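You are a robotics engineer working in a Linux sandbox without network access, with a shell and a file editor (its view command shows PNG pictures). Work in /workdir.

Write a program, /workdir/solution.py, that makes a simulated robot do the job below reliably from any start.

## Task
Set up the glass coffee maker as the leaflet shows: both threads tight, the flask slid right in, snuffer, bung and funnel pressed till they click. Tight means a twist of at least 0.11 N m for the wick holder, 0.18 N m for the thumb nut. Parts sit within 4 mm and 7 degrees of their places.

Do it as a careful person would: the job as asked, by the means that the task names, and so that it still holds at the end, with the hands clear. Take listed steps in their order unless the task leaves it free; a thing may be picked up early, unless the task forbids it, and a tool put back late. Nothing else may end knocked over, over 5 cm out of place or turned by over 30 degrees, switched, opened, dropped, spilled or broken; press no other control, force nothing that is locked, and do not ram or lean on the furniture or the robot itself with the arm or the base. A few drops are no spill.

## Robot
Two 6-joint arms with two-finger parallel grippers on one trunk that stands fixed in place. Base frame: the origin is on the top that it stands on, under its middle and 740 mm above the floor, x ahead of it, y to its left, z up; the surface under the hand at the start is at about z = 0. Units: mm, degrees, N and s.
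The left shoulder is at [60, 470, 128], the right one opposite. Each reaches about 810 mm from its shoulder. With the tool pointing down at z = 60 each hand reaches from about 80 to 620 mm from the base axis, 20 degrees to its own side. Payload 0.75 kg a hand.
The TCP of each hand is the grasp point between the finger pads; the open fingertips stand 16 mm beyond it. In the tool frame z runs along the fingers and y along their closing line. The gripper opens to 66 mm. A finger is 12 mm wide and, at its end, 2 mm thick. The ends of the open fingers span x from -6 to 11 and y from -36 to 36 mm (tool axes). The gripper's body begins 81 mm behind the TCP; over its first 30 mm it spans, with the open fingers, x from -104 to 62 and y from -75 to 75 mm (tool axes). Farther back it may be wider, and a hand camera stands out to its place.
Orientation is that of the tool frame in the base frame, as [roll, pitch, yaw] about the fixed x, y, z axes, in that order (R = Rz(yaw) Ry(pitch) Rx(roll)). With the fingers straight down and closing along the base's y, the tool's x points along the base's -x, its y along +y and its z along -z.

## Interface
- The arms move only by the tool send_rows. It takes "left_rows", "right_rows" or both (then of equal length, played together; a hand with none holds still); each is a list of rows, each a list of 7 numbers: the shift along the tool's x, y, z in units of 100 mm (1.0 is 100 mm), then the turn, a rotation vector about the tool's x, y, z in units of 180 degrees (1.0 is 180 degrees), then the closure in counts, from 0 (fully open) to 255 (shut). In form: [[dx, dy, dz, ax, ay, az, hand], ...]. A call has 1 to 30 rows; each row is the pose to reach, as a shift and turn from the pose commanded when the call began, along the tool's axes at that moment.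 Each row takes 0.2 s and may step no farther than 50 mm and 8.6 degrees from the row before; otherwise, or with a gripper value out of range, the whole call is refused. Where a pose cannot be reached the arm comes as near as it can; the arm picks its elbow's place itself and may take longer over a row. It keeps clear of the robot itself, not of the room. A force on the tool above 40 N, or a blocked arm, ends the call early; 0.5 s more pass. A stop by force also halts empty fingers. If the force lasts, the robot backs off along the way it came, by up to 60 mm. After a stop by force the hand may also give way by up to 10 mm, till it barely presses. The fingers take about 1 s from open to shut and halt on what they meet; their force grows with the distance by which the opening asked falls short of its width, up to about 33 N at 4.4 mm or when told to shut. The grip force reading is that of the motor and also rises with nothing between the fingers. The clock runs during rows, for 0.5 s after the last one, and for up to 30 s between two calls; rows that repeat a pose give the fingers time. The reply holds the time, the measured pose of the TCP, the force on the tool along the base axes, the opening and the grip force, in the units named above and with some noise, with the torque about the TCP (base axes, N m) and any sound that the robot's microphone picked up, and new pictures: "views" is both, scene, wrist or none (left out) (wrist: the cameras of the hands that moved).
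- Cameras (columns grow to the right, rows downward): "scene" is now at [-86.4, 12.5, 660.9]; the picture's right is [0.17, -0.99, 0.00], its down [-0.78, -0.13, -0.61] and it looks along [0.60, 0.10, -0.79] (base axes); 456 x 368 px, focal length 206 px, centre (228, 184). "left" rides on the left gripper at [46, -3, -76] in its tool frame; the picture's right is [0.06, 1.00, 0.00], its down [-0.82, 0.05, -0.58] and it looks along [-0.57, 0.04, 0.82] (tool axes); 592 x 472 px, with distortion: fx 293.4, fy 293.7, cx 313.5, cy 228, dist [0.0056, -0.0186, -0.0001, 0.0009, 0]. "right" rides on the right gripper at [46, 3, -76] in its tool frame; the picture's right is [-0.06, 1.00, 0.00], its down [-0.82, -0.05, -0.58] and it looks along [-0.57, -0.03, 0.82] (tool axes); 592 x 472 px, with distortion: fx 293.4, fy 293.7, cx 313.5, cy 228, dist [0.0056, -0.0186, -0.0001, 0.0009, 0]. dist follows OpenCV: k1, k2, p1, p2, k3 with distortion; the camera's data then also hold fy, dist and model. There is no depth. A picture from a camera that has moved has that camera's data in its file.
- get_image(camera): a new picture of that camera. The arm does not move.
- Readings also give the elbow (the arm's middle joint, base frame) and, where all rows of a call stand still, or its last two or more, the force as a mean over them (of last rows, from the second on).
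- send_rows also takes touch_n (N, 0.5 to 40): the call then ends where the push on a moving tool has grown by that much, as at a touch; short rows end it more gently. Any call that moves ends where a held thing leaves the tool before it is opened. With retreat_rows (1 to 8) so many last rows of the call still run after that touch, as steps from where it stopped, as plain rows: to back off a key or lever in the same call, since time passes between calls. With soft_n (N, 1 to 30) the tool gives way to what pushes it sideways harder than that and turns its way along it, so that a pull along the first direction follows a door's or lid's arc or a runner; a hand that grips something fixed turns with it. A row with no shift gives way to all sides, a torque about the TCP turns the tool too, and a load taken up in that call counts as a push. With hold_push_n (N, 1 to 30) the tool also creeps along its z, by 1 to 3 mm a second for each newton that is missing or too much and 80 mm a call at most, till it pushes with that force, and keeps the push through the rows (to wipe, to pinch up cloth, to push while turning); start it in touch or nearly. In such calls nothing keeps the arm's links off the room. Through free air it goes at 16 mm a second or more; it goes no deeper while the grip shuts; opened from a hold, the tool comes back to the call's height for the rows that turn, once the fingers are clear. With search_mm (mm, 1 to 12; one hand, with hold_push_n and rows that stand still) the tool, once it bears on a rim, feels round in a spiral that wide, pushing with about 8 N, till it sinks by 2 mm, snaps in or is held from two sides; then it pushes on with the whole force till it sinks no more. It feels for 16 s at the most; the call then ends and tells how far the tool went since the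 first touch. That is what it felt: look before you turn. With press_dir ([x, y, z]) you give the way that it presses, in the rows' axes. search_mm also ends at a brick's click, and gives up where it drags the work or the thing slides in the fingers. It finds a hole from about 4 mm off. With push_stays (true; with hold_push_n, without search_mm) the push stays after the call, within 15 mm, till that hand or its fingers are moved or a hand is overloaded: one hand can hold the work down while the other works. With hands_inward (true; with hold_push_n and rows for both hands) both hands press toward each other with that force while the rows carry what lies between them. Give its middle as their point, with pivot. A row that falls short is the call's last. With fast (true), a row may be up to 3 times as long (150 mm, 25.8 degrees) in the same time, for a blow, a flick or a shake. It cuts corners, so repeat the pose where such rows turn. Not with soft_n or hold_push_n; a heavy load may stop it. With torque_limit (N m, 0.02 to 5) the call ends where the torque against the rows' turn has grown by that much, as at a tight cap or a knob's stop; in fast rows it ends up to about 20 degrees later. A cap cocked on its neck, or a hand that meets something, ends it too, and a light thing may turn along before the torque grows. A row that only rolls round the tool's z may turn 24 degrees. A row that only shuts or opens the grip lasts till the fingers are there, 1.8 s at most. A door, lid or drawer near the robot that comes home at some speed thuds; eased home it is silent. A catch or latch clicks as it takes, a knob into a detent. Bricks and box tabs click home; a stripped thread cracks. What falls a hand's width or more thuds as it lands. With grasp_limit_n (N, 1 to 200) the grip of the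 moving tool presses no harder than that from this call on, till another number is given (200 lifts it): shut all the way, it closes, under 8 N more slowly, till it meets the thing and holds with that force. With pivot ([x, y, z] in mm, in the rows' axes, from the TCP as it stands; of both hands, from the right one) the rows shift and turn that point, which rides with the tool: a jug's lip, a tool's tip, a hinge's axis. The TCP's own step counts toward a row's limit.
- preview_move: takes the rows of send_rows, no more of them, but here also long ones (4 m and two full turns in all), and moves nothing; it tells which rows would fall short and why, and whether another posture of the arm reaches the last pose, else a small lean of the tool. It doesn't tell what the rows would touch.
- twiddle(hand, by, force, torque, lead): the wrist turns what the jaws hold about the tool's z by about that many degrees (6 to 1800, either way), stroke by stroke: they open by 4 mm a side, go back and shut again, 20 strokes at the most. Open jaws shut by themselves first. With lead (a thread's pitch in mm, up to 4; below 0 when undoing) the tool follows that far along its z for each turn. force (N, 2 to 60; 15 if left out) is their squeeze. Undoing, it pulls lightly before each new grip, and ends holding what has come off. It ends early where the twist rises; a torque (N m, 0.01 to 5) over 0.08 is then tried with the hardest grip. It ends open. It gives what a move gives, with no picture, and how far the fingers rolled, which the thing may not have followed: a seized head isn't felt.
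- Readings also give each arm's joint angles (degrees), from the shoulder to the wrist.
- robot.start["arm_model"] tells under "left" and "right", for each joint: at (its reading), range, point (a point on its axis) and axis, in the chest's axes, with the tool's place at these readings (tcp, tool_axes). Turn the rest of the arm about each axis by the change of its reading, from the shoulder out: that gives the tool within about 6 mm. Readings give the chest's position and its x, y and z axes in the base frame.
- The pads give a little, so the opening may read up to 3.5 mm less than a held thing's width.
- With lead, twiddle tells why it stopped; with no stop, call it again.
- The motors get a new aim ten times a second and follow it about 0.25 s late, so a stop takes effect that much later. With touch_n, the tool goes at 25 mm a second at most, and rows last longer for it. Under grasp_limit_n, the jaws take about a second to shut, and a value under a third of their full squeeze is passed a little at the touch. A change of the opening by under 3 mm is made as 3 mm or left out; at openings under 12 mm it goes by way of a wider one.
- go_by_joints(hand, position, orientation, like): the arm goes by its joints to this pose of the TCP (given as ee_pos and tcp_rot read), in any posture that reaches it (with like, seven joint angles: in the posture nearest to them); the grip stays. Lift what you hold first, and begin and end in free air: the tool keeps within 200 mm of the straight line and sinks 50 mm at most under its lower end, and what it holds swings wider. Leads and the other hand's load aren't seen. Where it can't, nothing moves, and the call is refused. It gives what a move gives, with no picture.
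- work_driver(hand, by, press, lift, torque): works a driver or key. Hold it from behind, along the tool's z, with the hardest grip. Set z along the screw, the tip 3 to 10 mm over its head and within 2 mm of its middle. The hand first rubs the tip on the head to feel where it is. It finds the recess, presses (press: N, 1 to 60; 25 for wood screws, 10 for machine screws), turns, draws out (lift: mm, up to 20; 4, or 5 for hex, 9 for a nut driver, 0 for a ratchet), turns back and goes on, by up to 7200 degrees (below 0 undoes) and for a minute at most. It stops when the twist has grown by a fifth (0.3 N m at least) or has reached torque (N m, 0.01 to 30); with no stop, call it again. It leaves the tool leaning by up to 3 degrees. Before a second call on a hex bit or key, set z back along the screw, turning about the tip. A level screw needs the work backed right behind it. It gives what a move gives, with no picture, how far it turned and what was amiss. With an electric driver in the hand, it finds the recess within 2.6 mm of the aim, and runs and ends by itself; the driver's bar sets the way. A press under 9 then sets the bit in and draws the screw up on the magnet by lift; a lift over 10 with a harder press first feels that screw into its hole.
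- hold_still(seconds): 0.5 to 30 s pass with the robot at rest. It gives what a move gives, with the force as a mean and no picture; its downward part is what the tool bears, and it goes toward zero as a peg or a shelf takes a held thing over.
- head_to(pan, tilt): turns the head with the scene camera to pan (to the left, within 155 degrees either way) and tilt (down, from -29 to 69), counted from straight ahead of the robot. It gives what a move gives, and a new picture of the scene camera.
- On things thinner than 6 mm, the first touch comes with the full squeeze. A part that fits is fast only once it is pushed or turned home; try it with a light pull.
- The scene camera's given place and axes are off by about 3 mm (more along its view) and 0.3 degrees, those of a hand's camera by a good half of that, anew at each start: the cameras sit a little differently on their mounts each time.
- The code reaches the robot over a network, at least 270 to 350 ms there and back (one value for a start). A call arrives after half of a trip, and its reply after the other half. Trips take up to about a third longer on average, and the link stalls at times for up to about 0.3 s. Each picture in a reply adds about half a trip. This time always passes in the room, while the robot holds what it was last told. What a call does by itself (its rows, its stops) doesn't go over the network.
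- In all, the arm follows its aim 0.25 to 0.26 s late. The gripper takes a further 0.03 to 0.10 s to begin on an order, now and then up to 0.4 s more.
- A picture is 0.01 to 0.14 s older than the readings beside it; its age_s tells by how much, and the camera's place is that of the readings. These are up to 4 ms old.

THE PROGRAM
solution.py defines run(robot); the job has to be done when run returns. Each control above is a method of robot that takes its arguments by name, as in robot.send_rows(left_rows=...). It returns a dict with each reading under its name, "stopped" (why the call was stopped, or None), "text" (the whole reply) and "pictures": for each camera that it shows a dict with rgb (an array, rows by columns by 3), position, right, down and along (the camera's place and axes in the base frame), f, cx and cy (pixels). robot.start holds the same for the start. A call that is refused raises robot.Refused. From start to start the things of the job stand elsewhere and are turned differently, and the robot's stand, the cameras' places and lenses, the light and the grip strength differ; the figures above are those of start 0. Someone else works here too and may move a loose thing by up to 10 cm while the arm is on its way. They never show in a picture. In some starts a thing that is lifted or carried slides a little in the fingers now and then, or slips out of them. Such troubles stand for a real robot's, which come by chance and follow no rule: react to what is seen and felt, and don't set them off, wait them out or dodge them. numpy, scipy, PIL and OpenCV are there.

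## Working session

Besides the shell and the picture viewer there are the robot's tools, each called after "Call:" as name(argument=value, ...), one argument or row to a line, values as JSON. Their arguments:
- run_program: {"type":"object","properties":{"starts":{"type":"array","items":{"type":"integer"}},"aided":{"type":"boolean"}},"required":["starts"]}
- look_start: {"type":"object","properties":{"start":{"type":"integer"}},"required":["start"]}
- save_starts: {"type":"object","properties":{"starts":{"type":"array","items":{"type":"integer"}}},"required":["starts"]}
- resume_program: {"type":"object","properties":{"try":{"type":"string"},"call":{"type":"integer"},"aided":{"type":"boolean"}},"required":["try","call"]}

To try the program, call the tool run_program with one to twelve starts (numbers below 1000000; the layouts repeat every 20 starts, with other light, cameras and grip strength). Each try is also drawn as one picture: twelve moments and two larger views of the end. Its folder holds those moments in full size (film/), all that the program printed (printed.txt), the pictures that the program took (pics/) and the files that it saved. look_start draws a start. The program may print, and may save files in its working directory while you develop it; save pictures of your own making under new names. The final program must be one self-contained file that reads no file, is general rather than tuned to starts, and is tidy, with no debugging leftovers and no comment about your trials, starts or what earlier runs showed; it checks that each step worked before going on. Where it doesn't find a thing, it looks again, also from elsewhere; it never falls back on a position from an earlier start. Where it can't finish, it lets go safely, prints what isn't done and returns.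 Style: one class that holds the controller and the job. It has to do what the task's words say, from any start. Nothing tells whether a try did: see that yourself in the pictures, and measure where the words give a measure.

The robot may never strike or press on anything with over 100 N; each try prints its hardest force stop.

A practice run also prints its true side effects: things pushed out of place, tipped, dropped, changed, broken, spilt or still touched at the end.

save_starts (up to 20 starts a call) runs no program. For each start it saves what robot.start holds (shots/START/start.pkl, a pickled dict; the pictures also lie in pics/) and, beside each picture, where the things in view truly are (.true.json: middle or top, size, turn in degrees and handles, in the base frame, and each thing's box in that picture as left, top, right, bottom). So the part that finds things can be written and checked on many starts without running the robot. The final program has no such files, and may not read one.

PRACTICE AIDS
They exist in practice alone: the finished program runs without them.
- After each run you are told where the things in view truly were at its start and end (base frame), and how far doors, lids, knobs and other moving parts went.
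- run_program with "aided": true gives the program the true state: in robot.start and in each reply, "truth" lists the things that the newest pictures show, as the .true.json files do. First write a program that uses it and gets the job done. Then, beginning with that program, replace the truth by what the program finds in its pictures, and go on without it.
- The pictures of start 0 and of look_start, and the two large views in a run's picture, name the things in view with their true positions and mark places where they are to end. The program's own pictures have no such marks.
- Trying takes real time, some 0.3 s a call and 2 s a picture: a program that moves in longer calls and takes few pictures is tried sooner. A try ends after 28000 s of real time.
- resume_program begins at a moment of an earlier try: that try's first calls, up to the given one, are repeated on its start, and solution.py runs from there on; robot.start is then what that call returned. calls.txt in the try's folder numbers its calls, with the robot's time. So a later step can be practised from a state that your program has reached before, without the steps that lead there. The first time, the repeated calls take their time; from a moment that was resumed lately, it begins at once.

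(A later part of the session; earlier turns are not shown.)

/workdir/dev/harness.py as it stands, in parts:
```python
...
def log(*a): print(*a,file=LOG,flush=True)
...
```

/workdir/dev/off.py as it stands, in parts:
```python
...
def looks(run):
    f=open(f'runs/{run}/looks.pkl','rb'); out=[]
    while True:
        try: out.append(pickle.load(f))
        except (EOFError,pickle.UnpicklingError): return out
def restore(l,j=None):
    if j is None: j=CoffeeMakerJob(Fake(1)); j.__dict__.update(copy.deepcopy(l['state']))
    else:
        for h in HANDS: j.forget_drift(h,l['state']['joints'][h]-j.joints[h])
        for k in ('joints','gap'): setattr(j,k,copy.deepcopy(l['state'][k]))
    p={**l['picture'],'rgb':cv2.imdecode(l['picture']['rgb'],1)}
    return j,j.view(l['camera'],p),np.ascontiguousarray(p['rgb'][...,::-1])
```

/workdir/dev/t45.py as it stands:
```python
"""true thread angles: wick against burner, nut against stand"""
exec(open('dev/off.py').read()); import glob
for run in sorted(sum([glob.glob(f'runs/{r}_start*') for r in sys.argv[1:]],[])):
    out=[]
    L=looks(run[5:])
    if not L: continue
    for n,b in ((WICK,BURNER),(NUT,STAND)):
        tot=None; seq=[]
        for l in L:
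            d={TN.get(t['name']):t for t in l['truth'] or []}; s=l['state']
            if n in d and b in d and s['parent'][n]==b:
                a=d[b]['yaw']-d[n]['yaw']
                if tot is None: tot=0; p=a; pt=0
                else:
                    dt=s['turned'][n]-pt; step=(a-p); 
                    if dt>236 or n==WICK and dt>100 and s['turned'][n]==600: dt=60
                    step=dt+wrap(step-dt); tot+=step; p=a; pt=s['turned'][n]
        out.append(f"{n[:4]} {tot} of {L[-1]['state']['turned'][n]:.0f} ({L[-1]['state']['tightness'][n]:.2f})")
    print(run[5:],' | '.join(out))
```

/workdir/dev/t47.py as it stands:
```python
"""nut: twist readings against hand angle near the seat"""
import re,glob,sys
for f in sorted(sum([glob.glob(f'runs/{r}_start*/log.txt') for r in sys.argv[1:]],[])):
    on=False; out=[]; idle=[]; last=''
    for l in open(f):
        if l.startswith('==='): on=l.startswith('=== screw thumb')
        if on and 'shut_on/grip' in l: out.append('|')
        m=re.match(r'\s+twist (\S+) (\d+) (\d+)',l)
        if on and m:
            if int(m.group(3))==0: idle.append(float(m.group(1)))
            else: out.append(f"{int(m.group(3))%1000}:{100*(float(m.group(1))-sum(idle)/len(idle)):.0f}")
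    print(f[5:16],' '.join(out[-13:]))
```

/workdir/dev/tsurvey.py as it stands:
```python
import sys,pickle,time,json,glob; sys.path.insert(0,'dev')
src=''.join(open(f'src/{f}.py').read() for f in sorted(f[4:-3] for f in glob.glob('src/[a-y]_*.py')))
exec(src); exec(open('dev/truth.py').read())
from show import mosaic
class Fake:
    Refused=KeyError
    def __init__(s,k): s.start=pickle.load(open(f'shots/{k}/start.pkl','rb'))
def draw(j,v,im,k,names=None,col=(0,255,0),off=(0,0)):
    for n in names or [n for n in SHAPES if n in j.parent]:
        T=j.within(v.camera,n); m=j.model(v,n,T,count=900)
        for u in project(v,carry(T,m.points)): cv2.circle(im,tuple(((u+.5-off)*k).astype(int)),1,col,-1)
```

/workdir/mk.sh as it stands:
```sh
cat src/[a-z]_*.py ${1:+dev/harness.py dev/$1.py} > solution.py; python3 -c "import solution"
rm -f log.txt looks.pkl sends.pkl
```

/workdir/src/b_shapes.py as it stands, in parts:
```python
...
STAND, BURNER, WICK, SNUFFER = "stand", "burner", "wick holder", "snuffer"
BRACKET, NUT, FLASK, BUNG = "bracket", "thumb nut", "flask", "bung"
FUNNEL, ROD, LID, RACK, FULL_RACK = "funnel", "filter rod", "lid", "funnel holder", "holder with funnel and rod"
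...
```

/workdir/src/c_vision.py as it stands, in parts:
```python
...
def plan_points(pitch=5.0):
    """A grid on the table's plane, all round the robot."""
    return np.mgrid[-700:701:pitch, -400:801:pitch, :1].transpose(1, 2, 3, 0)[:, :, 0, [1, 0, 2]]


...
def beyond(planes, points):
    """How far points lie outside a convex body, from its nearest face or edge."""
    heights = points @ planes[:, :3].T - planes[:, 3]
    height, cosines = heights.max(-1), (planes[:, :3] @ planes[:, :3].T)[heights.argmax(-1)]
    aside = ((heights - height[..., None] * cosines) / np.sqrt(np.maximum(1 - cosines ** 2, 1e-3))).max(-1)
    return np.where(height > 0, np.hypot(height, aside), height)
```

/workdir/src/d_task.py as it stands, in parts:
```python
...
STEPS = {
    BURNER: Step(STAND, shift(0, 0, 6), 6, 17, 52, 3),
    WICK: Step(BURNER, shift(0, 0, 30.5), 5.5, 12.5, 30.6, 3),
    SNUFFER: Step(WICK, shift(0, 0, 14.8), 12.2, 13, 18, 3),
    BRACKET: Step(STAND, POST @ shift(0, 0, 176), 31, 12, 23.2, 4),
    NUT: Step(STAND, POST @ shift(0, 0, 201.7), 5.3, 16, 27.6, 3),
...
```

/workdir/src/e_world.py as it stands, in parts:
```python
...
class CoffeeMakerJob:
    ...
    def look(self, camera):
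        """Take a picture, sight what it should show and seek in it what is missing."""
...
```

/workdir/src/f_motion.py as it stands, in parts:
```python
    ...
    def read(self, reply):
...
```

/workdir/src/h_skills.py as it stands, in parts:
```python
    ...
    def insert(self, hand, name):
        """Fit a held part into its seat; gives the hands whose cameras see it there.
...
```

```bash
cd /workdir; sed -n 271,530p src/h_skills.py; cat src/z_run.py; cat dev/harness.py dev/m1.py
```

```text
        headings, tilts = np.mgrid[100:261:10, 40:71:5].reshape(2, -1)
        touches = STEPS[name].seat @ hand_pose((26, 0, 119), headings, tilts) @ inv(PAD)
        out = shift(self.misfit(name)[0][0] + 12, 0, 0)
        poses = self.pose(BRACKET) @ np.stack([backed(out @ touches, 30), out @ touches, touches], 1)
        costs = {hand: self.trouble(hand, poses, riders=finger_balls(0), ignore=[name], partner=[])
                 + np.abs(headings - 180) / 20 for hand in HANDS}
        hand = min(HANDS, key=lambda hand: costs[hand].min() + self.daring * self.random.normal())
        self.park(OTHER[hand])
        self.grip(hand, 0)
        touch = touches[self.go_to_best(hand, poses[:, 0], costs[hand])]
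        self.look(hand)
        for pose in (out @ touch, touch, touch, out @ touch, backed(out @ touch, 30)):
            self.glide(hand, self.pose(BRACKET) @ pose, 3)
        self.disturb()
        self.loosen(name, (out[0, 3] / 2, 0, 0, 0, 0, 0), inv(self.within(BRACKET, name)))
        self.grip(hand, WIDEST)
        if name not in self.look(hand).seen or not self.sits(name):
            raise RuntimeError(f"the {name} does not go right in")
        self.settle_in(name)

    def insert(self, hand, name):
        """Fit a held part into its seat; gives the hands whose cameras see it there.

        Where it catches, it is drawn back, looked at from another side and tried a little off the mark.
        """
        for attempt in range(6):
            cameras = self.line_up(hand, name)
            self.check_room(hand, name, approach(name)[1:])
            entered = self.slide_in(hand, name, moved(spin(Z, 137 * attempt), (1.4 * (attempt > 1), 0, 0)))
            if entered and name in CLICKING:
                self.press_home(hand, name)
            self.press(hand, np.zeros(3))
            self.disturb()
            self.allow_slip(name, 0.5)
            for camera in cameras:
                self.look(camera)
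            if entered and (name in (*CLICKING, ROD) or self.sits(name)):
                return cameras
            self.back_out(hand, name)
        raise RuntimeError(f"the {name} does not go in")

    def back_out(self, hand, name):
        """Draw a held part back along its way in."""
        gate, back = approach(name)[1], unit(approach(name)[1] - approach(name)[2])
        way = self.pose(STEPS[name].base)[:3, :3] @ back * (8 - self.misfit(name, gate)[0] @ back)
        self.glide(hand, shift(way) @ self.pose(hand), 4)

    def install(self, name):
        """Put a part in its place and see that it stays there."""
        self.seek(name)
        miss = self.misfit(name)[0]
        if name == FLASK and self.parent[name] not in HANDS and abs(miss[2]) < 5 and norm(miss) < 25:
            self.attach(name, BRACKET)  # it hangs in the fork already, from where it is pushed in
            return
        hand = self.fetch(name)
        self.check_load(hand, name, 0.5)
        since = len(self.heard)
        cameras = self.insert(hand, name)
        self.attach(name, STEPS[name].base)
        if name == ROD:  # it drops the last bit and the funnel's throat centres it
            self.put(name, FUNNEL, STEPS[name].seat, (0.5, 0.5, 1, 0.5, 0.5, 0))
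        self.grip(hand, loose_gap(name))
        self.glide(hand, backed(self.pose(hand), 35))
        self.disturb()
        self.loosen(name, (1, 1, 1.5, 2, 2, name == BRACKET), shift(nose(name)))
        seen = [thing for camera in cameras for thing in self.look(camera).seen]
        clicked = self.heard.rfind("snap", since) > self.heard.rfind("pop")
        if not (clicked if name in CLICKING else name in seen and self.sits(name)):
            raise RuntimeError(f"the {name} is not home")
        self.settle_in(name)
        self.park(OTHER[hand])

    def settle_in(self, name):
        doubts = np.add(PLAY.get(name, 0), (0.4, 0.4, 0.3, 0.5, 1.5, 1) if name == BRACKET else (0.4, 0.4, 0.3, 0.5, 0.5, FREE))
        self.pin(name, STEPS[name].base, self.seat_of(name), doubts)

    # ----------------------------------------------------------- screwing

    def widest_stroke(self, name):
        """The hand that can turn a part farthest in one go, and its poses in the part's frame along that stroke."""
        strokes = []
        for hand in HANDS:
            azimuth = chart(self.shoulder[hand], self.pose(name))[0] - heading_of(self.pose(name))
            handicap = self.footholds(OTHER[hand], [])[1].min() / 5 if name == NUT else 0
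            for tilt in range(-20, 41, 5):
                grasps = shift(THREADS[name].rise * UP) @ grasp_of(name, azimuth + np.arange(175, -180, -5), tilt)
                joints = self.solve(hand, self.pose(name) @ grasps)
                room = self.clearance(hand, joints, finger_balls(loose_gap(name)), [name], [])
                fine = (joint_room(joints) > 4) & (room.min(1) > 2) & (room[:, :HAND_END].min(1) > 8)
                fine[1:] &= np.abs(np.diff(joints, axis=0)).max(1) < 12
                for first, end in np.flatnonzero(np.diff(np.r_[0, fine, 0])).reshape(-1, 2):
                    spare = max(end - first - 45, 0) // 2
                    worth = end - first - 2 * spare - abs(tilt) - handicap + self.daring * self.random.normal()
                    strokes += [(worth, hand, grasps[first + spare:end - spare])] * int(end - first > 6)
        if not strokes:
            raise RuntimeError(f"neither hand has room to turn the {name}")
        return max(strokes, key=lambda stroke: stroke[0])[1:]

    def footholds(self, hand, partner):
        """Poses in the stand's frame in which shut fingers touch its foot, and their costs."""
        places, headings, tilts = np.mgrid[-90:91:30, -180:180:20, 10:51:10].reshape(3, -1)
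        tips = moved(spin(Z, places), (45, 0, 14)) + np.outer(6 * np.sin(np.radians(tilts)), UP)
        touches = hand_pose(tips, headings, tilts) @ inv(PAD)
        poses = self.pose(STAND) @ shift(np.outer([40, 8], UP)) @ touches[:, None]
        costs = self.trouble(hand, poses, riders=finger_balls(0), partner=partner)
        return touches, costs + np.abs(places) / 30 + np.abs(tilts - 30) / 10

    def hold_stand(self, hand, partner):
        """Press the stand's foot onto the table."""
        self.grip(hand, 0)
        touches, costs = self.footholds(hand, partner)
        touch = touches[self.go_to_best(hand, self.pose(STAND) @ shift(40 * UP) @ touches, costs)]
        self.look(hand)
        self.glide(hand, self.pose(STAND) @ touch, 4)
        for force in (5, 10, 12):
            self.press(hand, -force * UP, 2 * PAD[:3, 3])

    def twist(self, hand):
        """The torque about the upright that the tool's roll joint feels."""
        axis = self.read_tool[hand][:3, 2]
        return axis @ self.reply[hand + "_torque"] / axis[2]

    def swing(self, hand, name, tool, start, end, push=0, **options):
        """Turn the tool clockwise about a part's axis, between two angles from a pose; true if it got there."""
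        angles = np.r_[np.linspace(start, end, int(abs(end - start) / 7) + 2), end]
        centre = shift(self.pose(name)[:3, 3])
        path = self.solve(hand, centre @ spin(Z, -angles) @ inv(centre) @ tool)
        return self.send(hand, self.orders_for(hand, path) + self.bearing(hand, path[1:], -push * UP), **options)

    def turn_wick(self, hand, grasps, idle):
        """One stroke with the gripped wick holder; the burner turns along at a twist that grows with the push.

        Under a hard push the fingers slide down toward the burner, so that is kept for short strokes at the end.
        """
        thread, tool, span = THREADS[WICK], self.pose(hand), 5 * (len(grasps) - 1)
        seated = self.turned[WICK] > thread.run
        push = self.random.uniform(13, 18) if seated else thread.push
        span = min(span, max(thread.run + 30 - self.turned[WICK], 30))
        self.press(hand, -thread.push * UP)
        self.swing(hand, WICK, tool, 0, span, push)
        self.turned[WICK] += span
        if seated and (self.within(WICK, hand) - grasps[0])[2, 3] > -5:
            self.tightness[WICK] += (self.twist(hand) - idle - self.tightness[WICK]) / 2

    def turn_nut(self, hand, grasps, idle):
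        """One stroke with the gripped nut, step by step once it nears its seat, so that it is not stripped."""
        thread, tool, span, angle = THREADS[NUT], self.pose(hand), 5 * (len(grasps) - 1), 0
        self.press(hand, -thread.push * UP)
        while angle < span and self.tightness[NUT] < thread.twist:
            free, twist = thread.run - 120 - self.turned[NUT], self.tightness[NUT]
            step = min(span - angle, max(free, 0.6 * (thread.twist - twist) / NUT_STIFFNESS, 3))
            guard = {"torque_limit": 0.1} if step > 20 else {}
            if not self.swing(hand, NUT, self.level_with(hand, tool), angle, angle + step, thread.push, **guard):
                self.turned[NUT] = max(self.turned[NUT] + 10, thread.run - 120)
                return
            angle += step
            self.turned[NUT] += step
            expected = twist + NUT_STIFFNESS * step * (twist > 0.08 and not guard)
            felt = self.twist(hand) - idle
            self.tightness[NUT] = min((expected + felt) / 2, felt + 0.03)

    def screw(self, name):
        """Turn a part down its thread, stroke by stroke, till it is tight."""
        self.seek(name)
        if self.parent[name] != STEPS[name].base:
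            self.turned[name] = self.tightness[name] = 0
            self.install(name)
        hand, grasps = self.widest_stroke(name)
        stroke, gap = {WICK: self.turn_wick, NUT: self.turn_nut}[name], loose_gap(name)
        self.park(OTHER[hand])
        if name == NUT:  # the post stands at the stand's edge, where a push on the nut would not keep the stand still
            self.hold_stand(OTHER[hand], [self.joints[hand], *self.solve(hand, self.pose(name) @ grasps[::6])])
        self.grip(hand, gap)
        middle = len(grasps) // 2
        self.go_to_best(hand, backed(self.pose(name) @ grasps[[middle]], 35), np.zeros(1))
        self.confirm(hand, name)
        self.glide(hand, self.pose(name) @ grasps[middle], 5)
        tool, idle = self.pose(hand), []
        for angle in range(0, 15, 3):
            self.swing(hand, name, tool, angle, angle + 3)
            idle.append(self.twist(hand))
        limit = max(self.turned[name], THREADS[name].run) + 540
        while self.tightness[name] < THREADS[name].twist:
            if self.turned[name] > limit:
                raise RuntimeError(f"the {name} does not get tight")
            turned = (heading_of(self.pose(name) @ grasps[0]) - heading_of(self.pose(hand)) + 30) % 360 - 30
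            self.swing(hand, name, self.pose(name) @ grasps[0], turned, 0)
            self.press(hand, np.zeros(3))
            self.resync(hand)
            self.look(hand)
            self.shut_on(hand, name, grasps[0])
            stroke(hand, grasps, np.mean(idle))
            self.press(hand, np.zeros(3))
            self.grip(hand, gap)
            self.disturb()
            self.base[name][2, 3] = self.seat_of(name)[2, 3]
        self.glide(hand, backed(self.pose(hand), 35))
        self.loosen(name, (0.5, 0.5, 2, 1, 1, 0))
        if name == NUT:  # it has drawn the bracket level
            self.loosen(BRACKET, (0, 0, 0.3, 1, 2, 1.5))
        self.look(hand)
        if not self.sits(name):
            raise RuntimeError(f"the {name} is not screwed down")
        self.settle_in(name)

    # ------------------------------------------------------------ the job

    def withdraw(self):
        """Let go of whatever is not being carried, and back away from what is close."""
        for hand in HANDS:
            name = self.held(hand)
            if self.clearance(hand, self.joints[hand][None]).min() > 8:
                continue
            self.press(hand, np.zeros(3))
            if not name:
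                self.grip(hand, max(self.opening[hand], self.gap[hand] + 15))
                self.glide(hand, backed(self.pose(hand), 35))
            elif norm(self.misfit(name)[0][:2]) < 8 + norm(approach(name)[1, :2]):
                self.back_out(hand, name)

    def retire(self, hand):
        """Leave a hand empty and out of the way."""
        if self.held(hand):
            self.set_down(hand, self.held(hand))
        self.park(hand)

    def persist(self, action, subject):
        """Try a step till it works, each time more freely; false if it never does."""
        for daring in (0, 3, 3, 6, 9, 3, 6, 9, 12, 6, 15, 20):
            self.daring = daring
            try:
                action(subject)
                return True
            except self.mishaps as mishap:
                print(f"{action.__name__} ({subject}): {mishap}")
                loose = action in (self.install, self.bring_near) and self.parent[subject] not in HANDS
                if loose and (subject in self.tumbled or daring >= 6):
                    self.lost.add(subject)
            finally:
                with suppress(*self.mishaps):
                    self.withdraw()
        return False

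    def work(self):
        """Go through the leaflet's steps in their order, as far as they succeed."""
        steps = [(self.survey, "scene"), (self.calibrate, STAND), (self.seek, RACK), (self.seek, FLASK)]
        for name in STEPS:
            steps += [(self.bring_near, later) for later in (NUT, BUNG, LID) if name == BRACKET]
            steps += [(self.install, name)] + [(self.screw, name)] * (name in THREADS)
            steps += [(self.push_in, FLASK)] * (name in (FLASK, BUNG, FUNNEL, ROD, LID))
        while steps and self.persist(*steps[0]):
            del steps[0]
        steps += [(self.retire, hand) for hand in HANDS if not self.persist(self.retire, hand)]
        undone = dict.fromkeys(f"{action.__name__} ({subject})" for action, subject in steps)
        print("Not done: " + ", ".join(undone) if undone else "The coffee maker is set up.")


def run(robot):
    CoffeeMakerJob(robot).work()


import pickle, time, os, sys, copy, traceback, resource, glob
exec(open('/workdir/dev/truth.py').read())
KEYS=('parent','base','bias','doubt','joints','gap','opening','table','leaflet','wood','read_tool','order','slack','shoulder','lost','tumbled','sides','rear','turned','tightness','daring','heard')
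LOG=open('log.txt','w')
def log(*a): print(*a,file=LOG,flush=True)
class Proxy:
    def __init__(s,robot,calls=0): s.robot=robot; s.calls=calls; s.start=robot.start; s.Refused=robot.Refused; s.truth={}; s.clock=robot.start.get('clock',0); s.take(robot.start)
    def take(s,r):
        for t in r.get('truth') or []:
            if t['name'] in TN: s.truth[TN[t['name']]]=t
    def __getattr__(s,name):
        def call(**a):
            st=[f.name for f in traceback.extract_stack()[:-1] if f.name not in ('call','run','work','persist','<module>','send','view','step','ease','_run_code','_run_module_as_main','go_to_best','follow')][-4:]
            try: r=getattr(s.robot,name)(**a)
            except s.Refused as e: log('  REFUSED',name,e); raise
            s.calls+=1; s.take(r); s.clock=r.get('clock',s.clock)
            odd=[l[:230] for l in r['text'].split('\n') if l and not l.startswith(('left_','right_','clock','chest','head','truth','left joints','right joints','taken'))]
            if name!='get_image':
                h='left' if 'left_rows' in a else 'right' if 'right_rows' in a else s.__dict__.get('hand','left'); s.hand=h
                log(f"{s.calls} t{s.clock:.0f} {'/'.join(st)} {h[0]} n{len(a.get(h+'_rows',[]))} p{np.array(r[h+'_ee_pos'])} F{np.array(r[h+'_force'])} T{np.array(r[h+'_torque'])} g{r[h+'_finger_gap']}",*['\n   ~ '+o for o in odd])
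            return r
        return call
class Dev(CoffeeMakerJob):
    nlook=0
    def state(self): return copy.deepcopy({k:getattr(self,k) for k in KEYS})
    def view(self,camera,picture=None):
        r=self.robot.get_image(camera=camera); p=r['pictures'][camera]; self.nlook+=1
        pickle.dump(dict(camera=camera,picture={**p,'rgb':cv2.imencode('.png',p['rgb'])[1]},state=self.state(),truth=r.get('truth'),call=self.robot.calls),LOOKS); LOOKS.flush()
        log(f"{self.robot.calls} LOOK {self.nlook-1} {camera}",'/'.join([f.name for f in traceback.extract_stack()[:-1] if f.name not in('look','step','run','work','persist')][-3:]))
        return CoffeeMakerJob.view(self,camera,p)
    def err(self,n):
        t=self.robot.truth.get(n)
        if t is None: return ''
        c=moved(self.pose(n),(SKINS[n].min(0)+SKINS[n].max(0))/2*[n in ANGULAR,0,1])
        return f"err{(c-t['centre']).round(1)} tilt {lean_of(self.pose(n)):.1f}/{t['tilt']}"+(f" yaw {wrap(heading_of(self.pose(n))-t['yaw']):.1f}" if n in ANGULAR else '')
    def sight(self,view,name):
        self.last=None; ok=CoffeeMakerJob.sight(self,view,name)
        if self.last:
            f,m,e,prior,spread,sl=self.last; d=six_of(inv(prior)@f.pose)
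            log(f"      {name:13s}{'ok' if ok else 'NO'} n{f.shown} fit{f.fit:.2f} ev{e:.0f} chi{d@np.linalg.solve(spread,d):.0f} d{norm(f.pose[:3,3]):.0f} mv{d.round(1)}"+f" SLID{sl}"*(sl>0),self.err(name))
        return ok
    def find(self,view):
        lost=set(self.lost); f=CoffeeMakerJob.find(self,view)
        if lost: log('      lost',sorted(lost),'found',f)
        return f
    def misfit(self,name,offset=np.zeros(3)):
        m=CoffeeMakerJob.misfit(self,name,offset); log('      misfit',name,m[0],f"lean {m[1]:.1f} doubt {norm(self.doubt_at_nose(name)):.2f}"); return m
    def send(self,hand,orders,**o):
        rec=dict(hand=hand,o0=self.order[hand].copy(),orders=np.array(orders),q0=self.joints[hand].copy(),slack=self.slack[hand].copy(),held=self.held(hand),by=[f.name for f in traceback.extract_stack()[-4:-1]])
        try: return CoffeeMakerJob.send(self,hand,orders,**o)
        finally: pickle.dump({**rec,'q1':self.joints[hand],'F':self.reply[hand+'_force'],'T':self.reply[hand+'_torque'],'call':self.robot.calls,'stopped':self.reply['stopped']},SENDS); SENDS.flush()
    def twist(self,hand):
        t=CoffeeMakerJob.twist(self,hand); log(f'      twist {t:.3f}',*[round(v) for v in self.turned.values()]); return t
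    def go_to_best(self,h,p,c):
        t=time.process_time(); b=CoffeeMakerJob.go_to_best(self,h,p,c); log(f"      went {h} chart{chart(self.shoulder[h],p[b]).round()} cost {c[b]:.0f} cpu {time.process_time()-t:.1f}"); return b
    def persist(self,action,name):
        def step(name):
            pickle.dump(dict(state=self.state(),calls=self.robot.calls,clock=self.robot.clock,read=[self.reply[h+'_ee_pos'] for h in HANDS],step=(action.__name__,name),turn=self.random),open(f'ck_{self.robot.calls}.pkl','wb'))
            log(f'=== {action.__name__} {name} call {self.robot.calls} t{self.robot.clock:.0f} wall {time.time()-T0:.0f} cpu {time.process_time():.0f}')
            try: action(name)
            except Exception as e:
                log('!!!',e,[f.name for f in traceback.extract_tb(e.__traceback__)]); print(f'[{self.robot.calls}]',end=' '); raise
        if self.skip:
            if self.skip!=(action.__name__,name): return True
            self.skip=None
        step.__name__=action.__name__; c=self.robot.calls; ok=CoffeeMakerJob.persist(self,step,name)
        if self.robot.calls>c and action.__name__ in ('install','screw','push_in'): print(f'{name[:4] if action.__name__=="install" else action.__name__}@{c}',end=' ',flush=True)
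        if STOP==(action.__name__,name): raise SystemExit
        return ok
    skip=None
LOOKS=open('looks.pkl','wb'); SENDS=open('sends.pkl','wb'); T0=time.time(); STOP=None
def make(robot):
    if robot.start['clock']<1: return Dev(Proxy(robot))
    c=pickle.loads(CK); j=Dev.__new__(Dev); CoffeeMakerJob.__init__(j,SimpleNamespace(start=c['start'],Refused=robot.Refused))
    j.__dict__.update(c['state']); [j.resync(h) for h in HANDS]; j.robot=Proxy(robot,c['calls']); j.reply=robot.start; j.random=c['turn']; j.skip=c['step']; return j

def run(robot):
    j=make(robot)
    try: j.work()
    except SystemExit: pass
    except RuntimeError as e: print(e)
    except Exception: print(traceback.format_exc(limit=-2))
    print(f'end t{j.robot.clock:.0f} wall {time.time()-T0:.0f} cpu {time.process_time():.0f}')
```

```bash
cd /workdir; cat dev/t56.py; cat dev/off.py; ls runs | tail -15; free -m
```

```text
import resource,tracemalloc
rss=lambda:resource.getrusage(0).ru_maxrss//1024
exec(open('dev/off.py').read()); print('import',rss())
f=open(f'runs/{sys.argv[1]}/looks.pkl','rb'); tracemalloc.start()
for i in range(int(sys.argv[2])):
    try: l=pickle.load(f)
    except Exception: break
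    j,v,im=restore(l); j.view=lambda c:v; tracemalloc.reset_peak(); t=time.time(); j.look(l['camera']); a,b=tracemalloc.get_traced_memory()
    print(l['call'],l['camera'],'now',a>>20,'peak',b>>20,'rss',rss(),f'{time.time()-t:.1f}s')
exec(open('dev/tsurvey.py').read())
import copy
def looks(run):
    f=open(f'runs/{run}/looks.pkl','rb'); out=[]
    while True:
        try: out.append(pickle.load(f))
        except (EOFError,pickle.UnpicklingError): return out
def restore(l,j=None):
    if j is None: j=CoffeeMakerJob(Fake(1)); j.__dict__.update(copy.deepcopy(l['state']))
    else:
        for h in HANDS: j.forget_drift(h,l['state']['joints'][h]-j.joints[h])
        for k in ('joints','gap'): setattr(j,k,copy.deepcopy(l['state'][k]))
    p={**l['picture'],'rgb':cv2.imdecode(l['picture']['rgb'],1)}
    return j,j.view(l['camera'],p),np.ascontiguousarray(p['rgb'][...,::-1])
054_start35
054_start37
054_start38
055_start100
055_start101
055_start102
055_start103
055_start104
055_start105
055_start106
055_start107
055_start108
055_start109
055_start110
055_start111
               total        used        free      shared  buff/cache   available
Mem:            3984         336        3371          13         521        3648
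Swap:              0           0           0
```

```bash
cd /workdir; python3 dev/t45.py 055 2>&1 | tail -14; python3 dev/t47.py 055 2>&1 | tail -14
```

```text
055_start100 wick 719.0 of 840 (0.18) | thum 2200.0 of 2193 (0.32)
055_start101 wick 719.0 of 840 (0.15) | thum 2192.0 of 2193 (0.33)
055_start102 wick None of 0 (0.00) | thum None of 0 (0.00)
055_start103 wick 719.0 of 810 (0.17) | thum 2179.0 of 2183 (0.31)
055_start104 wick 719.0 of 810 (0.15) | thum 2187.0 of 2188 (0.31)
055_start105 wick 721.0 of 870 (0.20) | thum 2192.0 of 2190 (0.28)
055_start106 wick 720.0 of 810 (0.13) | thum 2191.0 of 2193 (0.28)
055_start107 wick 720.0 of 810 (0.13) | thum 2181.0 of 2192 (0.31)
055_start108 wick 719.0 of 810 (0.16) | thum 2181.0 of 2181 (0.29)
055_start109 wick 719.0 of 810 (0.15) | thum 2196.0 of 2195 (0.28)
055_start110 wick 719.0 of 840 (0.15) | thum 2198.0 of 2194 (0.29)
055_start111 wick 722.0 of 840 (0.17) | thum None of 0 (0.00)
055_start10 90:-7 | 104:6 116:1 128:-2 141:3 145:-1 | 157:-1 170:4 182:15 190:31 193:35
055_start10 85:7 95:3 106:5 116:2 127:3 138:1 149:3 161:5 172:12 180:17 187:20 190:29 193:36
055_start10 
055_start10 69:4 80:6 90:5 100:5 110:7 120:3 130:1 142:2 153:3 164:7 174:21 180:32 183:31
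055_start10 90:7 | 102:-4 116:-9 131:-7 147:4 160:10 170:13 178:15 183:19 185:20 | 188:36
055_start10 71:3 82:5 93:5 103:7 113:5 123:5 133:5 143:4 154:5 164:4 174:10 184:21 190:35
055_start10 83:1 94:2 105:1 117:6 127:4 138:8 147:7 157:1 167:6 177:11 186:19 190:28 193:26
055_start10 73:3 84:0 96:2 107:0 119:7 129:4 140:2 151:6 161:3 172:6 182:22 189:31 192:31
055_start10 61:3 72:0 84:-2 96:5 108:0 119:2 131:5 142:4 153:5 163:11 172:22 178:26 181:30
055_start10 73:1 85:1 97:4 108:-2 121:5 132:4 143:2 154:5 164:3 175:8 185:18 192:24 195:30
055_start11 74:-7 80:14 | 91:-10 107:-11 124:-11 141:-3 156:-0 160:0 | 173:-7 188:30 194:36
055_start11 
```

```bash
cd /workdir; cat > dev/t58.py <<'E'
import resource,tracemalloc
exec(open('dev/off.py').read())
L=looks(sys.argv[1]); tracemalloc.start()
peaks={}
def wrapf(owner,n):
    f=owner[n] if isinstance(owner,dict) else getattr(owner,n)
    def g(*a,**k):
        base=tracemalloc.get_traced_memory()[0]; old=tracemalloc.get_traced_memory()[1]; tracemalloc.reset_peak()
        r=f(*a,**k); p=tracemalloc.get_traced_memory()[1]-base
        peaks[n]=max(peaks.get(n,0),p>>20); return r
    if isinstance(owner,dict): owner[n]=g
    else: setattr(owner,n,g)
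for n in ('beyond','evidence','distance_to','resting','plan_points','cover_with','contour','snap'): wrapf(globals(),n)
for i in range(int(sys.argv[2])):
    l=L[i]; j,v,im=restore(l); j.view=lambda c:v; j.look(l['camera']); print(l['call'],l['camera'],len(j.leaflet),peaks)
E
python3 dev/t58.py 055_start102 7
```

```text
4 scene 5 {'cover_with': 0, 'plan_points': 12, 'beyond': 53, 'resting': 0}
5 left 23 {'cover_with': 1, 'plan_points': 12, 'beyond': 238, 'resting': 0}
6 right 23 {'cover_with': 1, 'plan_points': 12, 'beyond': 238, 'resting': 0}
8 left 23 {'cover_with': 1, 'plan_points': 12, 'beyond': 238, 'resting': 0, 'contour': 0, 'distance_to': 10, 'evidence': 64, 'snap': 0}
11 right 23 {'cover_with': 1, 'plan_points': 12, 'beyond': 238, 'resting': 0, 'contour': 0, 'distance_to': 10, 'evidence': 64, 'snap': 0}
13 right 23 {'cover_with': 1, 'plan_points': 27, 'beyond': 535, 'resting': 0, 'contour': 0, 'distance_to': 10, 'evidence': 64, 'snap': 0}
15 right 23 {'cover_with': 1, 'plan_points': 27, 'beyond': 535, 'resting': 0, 'contour': 0, 'distance_to': 10, 'evidence': 64, 'snap': 0}
```

```bash
cd /workdir; python3 - <<'E'
import sys; sys.path.insert(0,'dev'); from ed import sub
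sub('e_world','''        grid = plan_points(pitch).reshape(-1, 3)
        return grid[(beyond(self.table, grid) < 0) & (beyond(self.leaflet, grid) > 10)]''','''        return np.vstack([row[(beyond(self.table, row) < 0) & (beyond(self.leaflet, row) > 10)]
                          for row in plan_points(pitch)])''')
E
sh mk.sh m1; python3 dev/t56.py 055_start102 7; cat lg; W=170 ./lg 055_start104 0 140 "===|!!!|lost|went|LOOK.*(lower|seek|overlook)" | head -120
```

```text
import 106
4 scene now 12 peak 23 rss 130 1.4s
5 left now 15 peak 27 rss 145 1.4s
6 right now 15 peak 26 rss 151 1.3s
8 left now 21 peak 78 rss 198 4.7s
11 right now 21 peak 78 rss 213 4.3s
13 right now 16 peak 44 rss 213 1.7s
15 right now 16 peak 44 rss 213 2.0s
#!/bin/sh
# lg RUN A B [regex of lines to drop]
awk -v a=$2 -v b=$3 '/^[0-9]+ /{on=($1>=a&&$1<=b)} on' runs/$1/log.txt | grep -v -E "^      (${4:-lost})" | sed -E 's/(_run_module_as_main|_run_code|go_to_best|follow)\///g; s/\/drive//; s/ +/ /g' | cut -c1-${W:-150}
1 t2 survey l n0 p[266.3 114.1 297.2] F[-0.6 1.6 -0.1] T[-0.05 0.02 0.01] g66.0
2 t6 survey/park l n19 p[386.3 411.5 403.9] F[-1.6 -0.3 -3.1] T[ 0.01 -0.08 0.04] g66.0
3 t11 survey/park r n20 p[ 385.9 -412. 406. ] F[ 1.4 -0.5 2.3] T[0.01 0.06 0.06] g66.0
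4 LOOK 0 scene <module>/survey
 funnel holderok n205 fit0.59 ev27 chi3 d871 mv[-0.1 0.5 -0.3 0.6 1.2 -1.3] err[4.9 3.3 0. ] tilt 0.1/0 yaw -1.0
 funnel ok n306 fit0.56 ev11 chi2 d855 mv[-0.8 4.7 0.2 1.3 -0.1 -0.2] err[ 2.8 -0.1 -0.3] tilt 0.3/0
 filter rod ok n90 fit0.73 ev23 chi1 d849 mv[-2.5 10.1 9.3 0. -0.1 -0.1] err[ 4.5 -0.2 -0.6] tilt 0.2/0
 stand ok n227 fit0.72 ev32 chi2 d834 mv[ 1.8 1. 1.2 -0.4 -0.6 0.1] err[ 3.5 0.5 -1.3] tilt 0.1/0 yaw -0.1
 flask ok n110 fit0.69 ev26 chi0 d929 mv[-3.2 -0.3 1.1 -0.3 0.1 -0. ] err[ 6.2 0.5 -0.5] tilt 0.0/0
 burner ok n73 fit0.71 ev24 chi1 d962 mv[ 12.3 -1.5 -12.5 0. 0.1 0. ] err[ 4.7 0.5 -0. ] tilt 0.0/0
 bung ok n68 fit0.79 ev24 chi0 d975 mv[ 8.7 3.7 -7.8 -0. -0.4 0.1] err[ 6.6 1. -0.1] tilt 0.0/0
 bracket ok n87 fit0.68 ev23 chi1 d903 mv[ 0.1 -1.2 -2.7 -0.3 0.3 -0.3] err[ 3.1 0.5 -0. ] tilt 0.0/0 yaw 0.0
5 LOOK 1 left <module>/survey/fit_fingers
6 LOOK 2 right <module>/survey/fit_fingers
=== calibrate stand call 6 t11 wall 54 cpu 10
7 t27 calibrate/peer l n21 p[416.8 226.7 247.9] F[-0.1 0.6 -1.1] T[0. 0.06 0.05] g66.0
8 LOOK 3 left <module>/calibrate/peer
 stand ok n400 fit0.72 ev41 chi1 d381 mv[ 8.1 -0.8 -5.6 0.2 -1.5 1.7] err[ 2.9 -0.5 -1.3] tilt 0.1/0 yaw 0.3
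 flask ok n129 fit0.77 ev13 chi2 d331 mv[-3.4 2.1 1.5 0.5 -0.3 0.8] err[ 2.9 -0.9 -0.5] tilt 0.1/0
 bung ok n134 fit0.80 ev46 chi1 d373 mv[-2.6 1.3 4. -0.1 -0.4 0. ] err[ 3. -0.4 -0.1] tilt 0.0/0
9 t35 calibrate/park l n21 p[384.3 415.7 408.5] F[ 0. 0.1 -1.1] T[-0.01 0. 0.01] g66.0
10 t42 calibrate/peer r n28 p[422.6 -63.4 255.4] F[-1.2 -0.2 -1.6] T[ 0.05 -0.04 0. ] g66.0
11 LOOK 4 right <module>/calibrate/peer
 stand ok n400 fit0.71 ev38 chi2 d375 mv[-4.7 5.5 3.5 0.6 -0.1 2.1] err[ 3.2 -0.4 -1.3] tilt 0.0/0 yaw -0.1
 bracket ok n205 fit0.81 ev34 chi1 d394 mv[-1.6 -1.5 1. 0.3 0.3 0.2] err[ 3.6 -0. -0. ] tilt 0.0/0 yaw 0.1
 flask ok n53 fit0.52 ev9 chi1 d485 mv[-0. -0.2 1.8 0.4 -0.5 -0. ] err[ 3.9 -0.2 -0.5] tilt 0.1/0
 bung ok n116 fit0.83 ev44 chi3 d453 mv[-0.8 -0.2 -1. 0.5 -0.2 0.1] err[ 3.9 0.5 -0.1] tilt 0.0/0
 burner ok n42 fit0.81 ev11 chi1 d376 mv[-0.1 -0.7 -0.9 0.1 -0.8 0. ] err[ 3.3 -0.6 0. ] tilt 0.0/0
 funnel holderok n62 fit0.71 ev7 chi3 d545 mv[-0.9 -0.5 -1.1 -0.3 -0.1 0.4] err[ 3. 1.7 -0.1] tilt 0.0/0 yaw -0.6
=== seek funnel holder call 11 t42 wall 89 cpu 16
=== seek flask call 11 t42 wall 89 cpu 16
=== install burner call 11 t42 wall 89 cpu 16
 misfit burner [-133.49 -239.26 -5.83] lean 0.1 doubt 1.20
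12 t53 fetch/pick/go_over r n30 p[ 554.9 -162.3 92.6] F[6.4 3.5 0.8] T[-0.04 0.04 -0.06] g66.0
13 t54 fetch/pick/go_over r n3 p[ 555.4 -162.2 92.8] F[2.7 1.5 0.1] T[-0.06 0. 0.01] g66.0
14 LOOK 5 right fetch/pick/confirm
 burner ok n400 fit0.71 ev43 chi4 d169 mv[ 2.5 0.8 2.5 0.1 -1.4 -0.1] err[ 3.6 -0.5 0. ] tilt 0.1/0
 snuffer ok n96 fit0.67 ev40 chi1 d169 mv[-0.6 0.1 1. -0.1 1.2 -0.1] err[ 3.7 -0.2 -0.2] tilt 0.0/0
15 t62 fetch/pick/glide r n11 p[ 560.7 -158.1 41.5] F[-3.9 -3. -1.2] T[ 0.02 -0.07 -0.02] g66.0
16 LOOK 6 right fetch/pick/confirm
 burner ok n400 fit0.64 ev44 chi3 d123 mv[ 0.5 0.5 0.4 0.2 -1.1 0. ] err[ 3.4 -0.4 0. ] tilt 0.2/0
 snuffer ok n133 fit0.66 ev39 chi2 d124 mv[-1.2 0.4 1.3 -0.1 1.4 -0.1] err[ 3.3 0.1 -0.2] tilt 0.1/0
17 t66 fetch/pick/feed/inch r n2 p[ 564.1 -155.9 37.1] F[-1.8 0.3 0.9] T[-0.07 0.02 -0.05] g66.0
18 t67 fetch/pick/feed/inch r n2 p[ 565.1 -155.4 33.8] F[0.5 0.7 1.4] T[-0.04 0. 0. ] g66.0
19 t69 fetch/pick/feed/inch r n2 p[ 565.3 -155.4 31.1] F[0.7 1.3 2.2] T[-0.06 0.03 -0.02] g66.0
20 t70 fetch/pick/feed/inch r n2 p[ 565.2 -155.4 28. ] F[1.1 0.6 2.1] T[-0.04 0.05 -0.04] g66.0
21 t71 fetch/pick/feed/inch r n2 p[ 567.7 -154.6 24.5] F[-2. -1.2 0.8] T[-0.08 0.07 -0.07] g66.0
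22 t72 pick/shut_on/settle/inch r n2 p[ 567.3 -154.9 24.2] F[4.9 3.7 0.1] T[ 0.07 -0.07 0.01] g66.0
23 t74 pick/shut_on/settle/inch r n2 p[ 564.5 -155.3 23.5] F[-1.3 -1.1 -1.2] T[ 0.03 -0.08 -0.04] g66.0
24 t75 pick/shut_on/settle/inch r n2 p[ 566.3 -155.5 24.2] F[ 1.9 1.4 -0.2] T[0.02 0.09 0.02] g66.0
25 t77 fetch/pick/shut_on/grip r n1 p[ 566.6 -155.1 24.5] F[3.7 2.7 0.4] T[0. 0.06 0.01] g50.9
26 t80 fetch/pick/glide r n9 p[ 566.8 -155.2 64.5] F[ 4.1 2.4 -0.3] T[0.04 0. 0.06] g50.9
27 LOOK 7 right fetch/pick/check_load
 burner ok n349 fit0.55 ev40 chi1 d106 mv[ 2. 0.8 0.7 0.1 -1.2 -0. ] err[ 3.4 0.2 -0.3] tilt 1.4/0
 snuffer ok n115 fit0.67 ev41 chi1 d140 mv[-0.4 0.2 0.8 0.1 1.3 -0.1] err[ 3.5 0.2 -0.1] tilt 0.1/0
28 t88 install/fetch/set_down r n13 p[495.5 -7.9 72.9] F[ 4.7 5.1 -0.8] T[-0.03 0. 0. ] g50.9
29 t90 set_down/lower/glide r n9 p[494.4 -10.4 34.6] F[-3.8 -5.3 -1.8] T[ 0.05 0. -0.01] g50.9
30 t92 set_down/lower/feed/inch r n2 p[496.2 -7.7 33.2] F[-4.1 -5.6 -1.2] T[-0.07 0.04 0.01] g50.9
31 t93 set_down/lower/feed/inch r n2 p[496. -8.2 29.6] F[ 4.7 6.1 -0.7] T[-0.06 0.03 -0.01] g50.9
32 t94 set_down/lower/feed/inch r n2 p[496.5 -6.4 29.6] F[1.2 0.6 0. ] T[-0.05 0.05 -0.01] g50.9
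33 t96 set_down/lower/feed/inch r n2 p[494.9 -8.3 24.8] F[-6.6 -6. -0.1] T[ 0.03 -0.08 -0.01] g50.9
34 t97 set_down/lower/feed/inch r n2 p[496.9 -6.1 24.5] F[3.6 3.9 7.7] T[-0.12 -0.06 -0.07] g50.9
35 t98 set_down/lower/feed/inch r n2 p[497. -6.1 24.5] F[6.6 7.2 3.1] T[ 0.09 -0.14 -0.01] g50.9
36 t100 set_down/lower/feed/inch r n2 p[496.8 -6.4 24.5] F[5.7 6.2 4.2] T[ 0.04 -0.25 0.08] g50.9
37 t101 set_down/lower/feed/inch r n2 p[496.6 -7. 24.3] F[-2.2 -1.4 3.7] T[ 0.09 -0.21 0.09] g50.9
38 t102 fetch/set_down/lower/press r n4 p[496.2 -6.6 24.3] F[-1.6 -0.3 -1.2] T[ 0. -0.04 -0.05] g50.9
39 t104 fetch/set_down/lower/grip r n1 p[496.6 -5.9 24.7] F[-0.7 -0.4 -0.5] T[ 0.05 0.01 -0.04] g65.8
40 t107 set_down/lower/glide r n13 p[489.1 -14.1 96.7] F[1. 1.1 0.4] T[ 0.04 -0.01 0.03] g65.8
41 LOOK 8 right fetch/set_down/lower
 stand ok n268 fit0.76 ev32 chi1 d202 mv[ 0.4 -0.4 -1.1 0.1 0.1 -0.2] err[ 3.4 0.1 -1.3] tilt 0.1/0 yaw -0.1
 bung ok n168 fit0.87 ev43 chi0 d310 mv[-0.6 -0.4 -0. 0.2 -0. 0.1] err[ 3.6 1.4 -0.2] tilt 0.0/0
 burner ok n400 fit0.73 ev45 chi2 d172 mv[ 0.4 0.3 1. 0.4 -0.7 -0. ] err[3.8 1. 0.1] tilt 0.1/0
 wick holder ok n175 fit0.80 ev40 chi0 d211 mv[-0.6 0. 1.2 -0.2 0.4 -0.1] err[ 3.7 0.9 -0.5] tilt 0.0/0
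42 t124 pick/go_over/park r n25 p[ 380.1 -414.8 407. ] F[1.6 0.6 1.4] T[-0.04 0.09 0.01] g65.8
43 t130 fetch/pick/go_over l n27 p[492.8 19.7 87.1] F[-4.5 3.6 -0.9] T[-0.05 -0.03 0.02] g66.0
44 LOOK 9 left fetch/pick/confirm
 stand ok n199 fit0.74 ev21 chi1 d210 mv[ 0.5 -1.2 0.4 -0.1 -0.1 0.4] err[ 3.6 -0.2 -1.3] tilt 0.1/0 yaw -0.0
 burner ok n318 fit0.76 ev46 chi2 d185 mv[-0.4 0.2 0.7 0.5 1. -0.1] err[4.2 0.1 0.1] tilt 0.1/0
 wick holder ok n175 fit0.73 ev44 chi2 d217 mv[-1.1 0.2 -0.3 0.3 0. -0.1] err[ 3.8 -0.3 -0.4] tilt 0.0/0
 bung ok n95 fit0.76 ev21 chi1 d256 mv[-0.1 -0.2 1. 0.7 -1. -0.1] err[ 4.1 0.3 -0.2] tilt 0.1/0
45 t136 fetch/pick/glide l n10 p[496.9 7.7 42.3] F[ 4. -4.5 0.3] T[0.06 0.03 0. ] g66.0
46 LOOK 10 left fetch/pick/confirm
 stand ok n131 fit0.64 ev14 chi2 d178 mv[ 0.4 0.1 0.4 -0.1 0.1 0.2] err[ 4.1 -0.4 -1.3] tilt 0.1/0 yaw 0.0
 burner ok n386 fit0.77 ev46 chi3 d139 mv[ 0.2 0.2 1.4 0.7 -0.5 -0. ] err[ 4.3 -0.1 0.1] tilt 0.1/0
 wick holder ok n191 fit0.69 ev37 chi1 d173 mv[0.1 0.3 0.6 0.3 0.2 0.1] err[ 3.4 -0.1 -0.4] tilt 0.0/0
47 t140 fetch/pick/feed/inch l n2 p[495.2 7.7 39.5] F[-6.9 4.8 -0.3] T[ 0.04 -0.03 0.08] g66.0
48 t141 fetch/pick/feed/inch l n2 p[495.1 7.3 37. ] F[ 4.1 -2.6 0.5] T[0.05 0.06 0.01] g66.0
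49 t142 fetch/pick/feed/inch l n2 p[494.1 6.6 30.4] F[-1.1 1.5 2.2] T[0. 0.09 0.05] g66.0
50 t144 fetch/pick/feed/inch l n2 p[495.9 3.8 27.7] F[-6.7 6.1 0.4] T[ 0. -0.02 0. ] g66.0
51 t145 fetch/pick/feed/inch l n2 p[493.7 5.2 20. ] F[-1.8 2.3 0.9] T[ 0.02 0.05 -0.06] g66.0
52 t146 pick/shut_on/settle/inch l n2 p[495. 2. 24.2] F[ 5. -4.1 -2. ] T[ 0.09 -0.02 -0.04] g66.0
53 t148 pick/shut_on/settle/inch l n2 p[494.5 3. 23.9] F[ 8.2 -6. -0.6] T[-0.02 0.08 -0.01] g66.0
54 t149 pick/shut_on/settle/inch l n2 p[493.2 4.3 18.5] F[-5.1 3.9 0.3] T[ 0. -0.1 0. ] g66.0
55 t151 fetch/pick/shut_on/grip l n1 p[493.5 4.1 18.4] F[-3.4 4.2 2.2] T[-0.01 -0.12 0.01] g50.5
56 t154 fetch/pick/glide l n10 p[494.7 3.1 58.4] F[ 5.3 -5.1 -0.5] T[0.01 0.08 0.01] g50.5
57 LOOK 11 left fetch/pick/check_load
 burner ok n347 fit0.68 ev37 chi0 d115 mv[ 0.1 0. 0.6 -0.6 -0.3 -0. ] err[3.4 0.4 1.7] tilt 0.6/0
 stand ok n124 fit0.69 ev13 chi2 d190 mv[-0. -0.1 0.7 -0. -0.2 0.2] err[ 4.1 -0.6 -1.3] tilt 0.1/0 yaw 0.0
 wick holder ok n206 fit0.73 ev44 chi1 d185 mv[-0.2 -0.2 0.7 0.1 0. -0.1] err[ 3.5 -0.2 -0.4] tilt 0.0/0
58 t168 install/fetch/set_down l n30 p[500.3 402. 68.9] F[-0.9 0.2 1.2] T[-0.07 0.02 0.04] g50.5
59 t170 install/fetch/set_down l n2 p[499.2 402.1 69.3] F[-3.2 1.2 -1.4] T[-0.02 -0.1 0. ] g50.5
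60 t172 set_down/lower/glide l n9 p[500. 402. 32.5] F[-3.3 -0.7 -0.8] T[-0.04 -0.08 -0.02] g50.5
61 t174 set_down/lower/feed/inch l n2 p[499.4 402.4 31.2] F[-1.8 -1. 3.2] T[-0.04 0.01 -0.01] g50.5
62 t175 set_down/lower/feed/inch l n2 p[499.6 401.6 30.3] F[-2.3 -0.3 5.5] T[-0.08 0.03 -0.04] g50.5
63 t176 set_down/lower/feed/inch l n2 p[499.9 401.2 29.9] F[ 0.7 -1.1 5.8] T[-0.15 0.07 -0.06] g50.5
64 t177 set_down/lower/feed/inch l n2 p[500.2 401. 29.6] F[ 0.2 -1.3 9.9] T[-0.14 0.06 -0.05] g50.5
65 t179 set_down/lower/feed/inch l n2 p[500.3 400.7 29.2] F[-0.6 -0.7 7.6] T[-0.14 0.04 -0.04] g50.5
66 t180 set_down/lower/feed/inch l n2 p[500.6 400.9 28.7] F[ 0.2 -0.8 7.4] T[-0.15 0.02 0.01] g50.5
67 t181 set_down/lower/feed/inch l n2 p[500.6 400.8 28.4] F[0.6 0.6 9.4] T[-0.15 0.1 0. ] g50.5
68 t183 set_down/lower/feed/inch l n2 p[500.6 400.8 28.4] F[-0.5 0.1 9.9] T[-0.13 0.17 -0.03] g50.5
69 t184 fetch/set_down/lower/press l n4 p[500.7 400.8 28.5] F[ 2. -0.9 0.7] T[-0.06 0.13 -0.02] g50.5
70 t186 fetch/set_down/lower/grip l n1 p[501.4 400.9 28.2] F[ 1.4 -0.7 -0.6] T[ 0.05 -0.03 0.04] g65.5
71 t189 set_down/lower/glide l n13 p[516.6 410.5 93. ] F[ 4.5 -0.2 -0.5] T[-0.02 -0.02 0. ] g65.5
72 LOOK 12 left fetch/set_down/lower
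 flask ok n112 fit0.38 ev12 chi4 d242 mv[ 0.5 0.7 -1. -0.4 -0.8 0.1] err[ 3.5 -0. -0.4] tilt 0.2/0
 funnel holderok n141 fit0.49 ev14 chi7 d248 mv[-1.1 1.3 -0.3 -0.3 -0.2 1.5] err[ 2.8 0.4 -0. ] tilt 0.0/0 yaw 0.4
 burner ok n125 fit0.59 ev40 chi2 d157 mv[ 0. -0. 2.1 0.1 -0.1 -0. ] err[ 5.9 2.1 -7.1] tilt 180.0/19
 lid ok n119 fit0.97 ev46 chi4 d190 mv[ 0.1 0.3 2.5 0.1 -0. 0. ] err[ 2.8 0.3 -0.2] tilt 0.0/0
73 t200 fetch/pick/go_over l n26 p[467. 410.5 80.8] F[ 0.4 1.1 -0.1] T[0. 0.07 0.02] g65.5
74 LOOK 13 left fetch/pick/confirm
```

```bash
cd /workdir; cat > dev/t59.py <<'E'
import sys,glob,re
for f in sorted(glob.glob(f'runs/{sys.argv[1]}*/log.txt')):
    prev=None; call=0; out=[]
    for l in open(f):
        m=re.match(r'(\d+) ',l)
        if m: call=int(m[1])
        m=re.match(r"      lost (\[.*?\]) found (\[.*\])",l)
        if m:
            a=set(eval(m[1])); b=set(eval(m[2]))
            new=a-(prev or set())
            if new: out.append(f"{call}+{','.join(n[:4] for n in sorted(new))}" if prev is not None else '')
            if b&a and prev is not None: out.append(f"{call}-{','.join(n[:4] for n in sorted(b&a))}")
            prev=a-b
    print(f[5:17],*out)
E
python3 dev/t59.py 055
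```

```text
055_start100  13-wick 38+burn 38-burn 84-snuf 426+snuf 426-snuf 476-thum 482+bung 487-bung 489+bung 489-bung 607-lid 624+flas 1156+bung 1162-bung 1163+bung 1181-bung 1182+bung 1185-bung 1186+bung 1193-bung 1195+bung 1195-bung
055_start101  8-wick 13-snuf 245-thum 615+funn
055_start102  11-snuf,wick
055_start103  11-wick 191+flas 191-flas 194-snuf,thum
055_start104  14-snuf 41+burn 41-burn,wick 72+burn 72-burn,lid 74+lid 74-lid 81+burn 83-burn 85+burn 85-burn 93+burn 95-burn 97+burn 97-burn 292+snuf 292-snuf 321+snuf 321-snuf 368-thum 384+flas 852+funn
055_start105  8-burn 45-brac 57-snuf,wick 259-thum 580+bung 580-bung
055_start106  11-wick 112+snuf 204-snuf,thum 508+flas 511-flas 513+flas 513-flas
055_start107  57-wick 373-snuf 427-thum 456+brac 456-brac
055_start108  11-snuf,wick 223-thum 478+flas 481-flas 483+flas 483-flas
055_start109  8-wick 13-snuf 227-thum 281+thum 281-thum 496+bung,lid 526+bung
055_start110  15-flas 18-wick 66+bung 73+bung 389-snuf,thum 576+bung
055_start111  11-wick 188-snuf,thum 241+brac,snuf,stan 241-snuf 244-brac 494+thum 600+snuf 600-snuf
```

```bash
cd /workdir; python3 - <<'E'
import sys; sys.path.insert(0,'dev'); from ed import sub
sub('h_skills','''        steps = [(self.survey, "scene"), (self.calibrate, STAND), (self.seek, RACK), (self.seek, FLASK)]
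''','''        steps = [(self.survey, "scene"), (self.calibrate, STAND)]
        steps += [(self.seek, name) for name in (RACK, FLASK, *STEPS)]
''')
E
sh mk.sh m1
```

```text
(no output)
```

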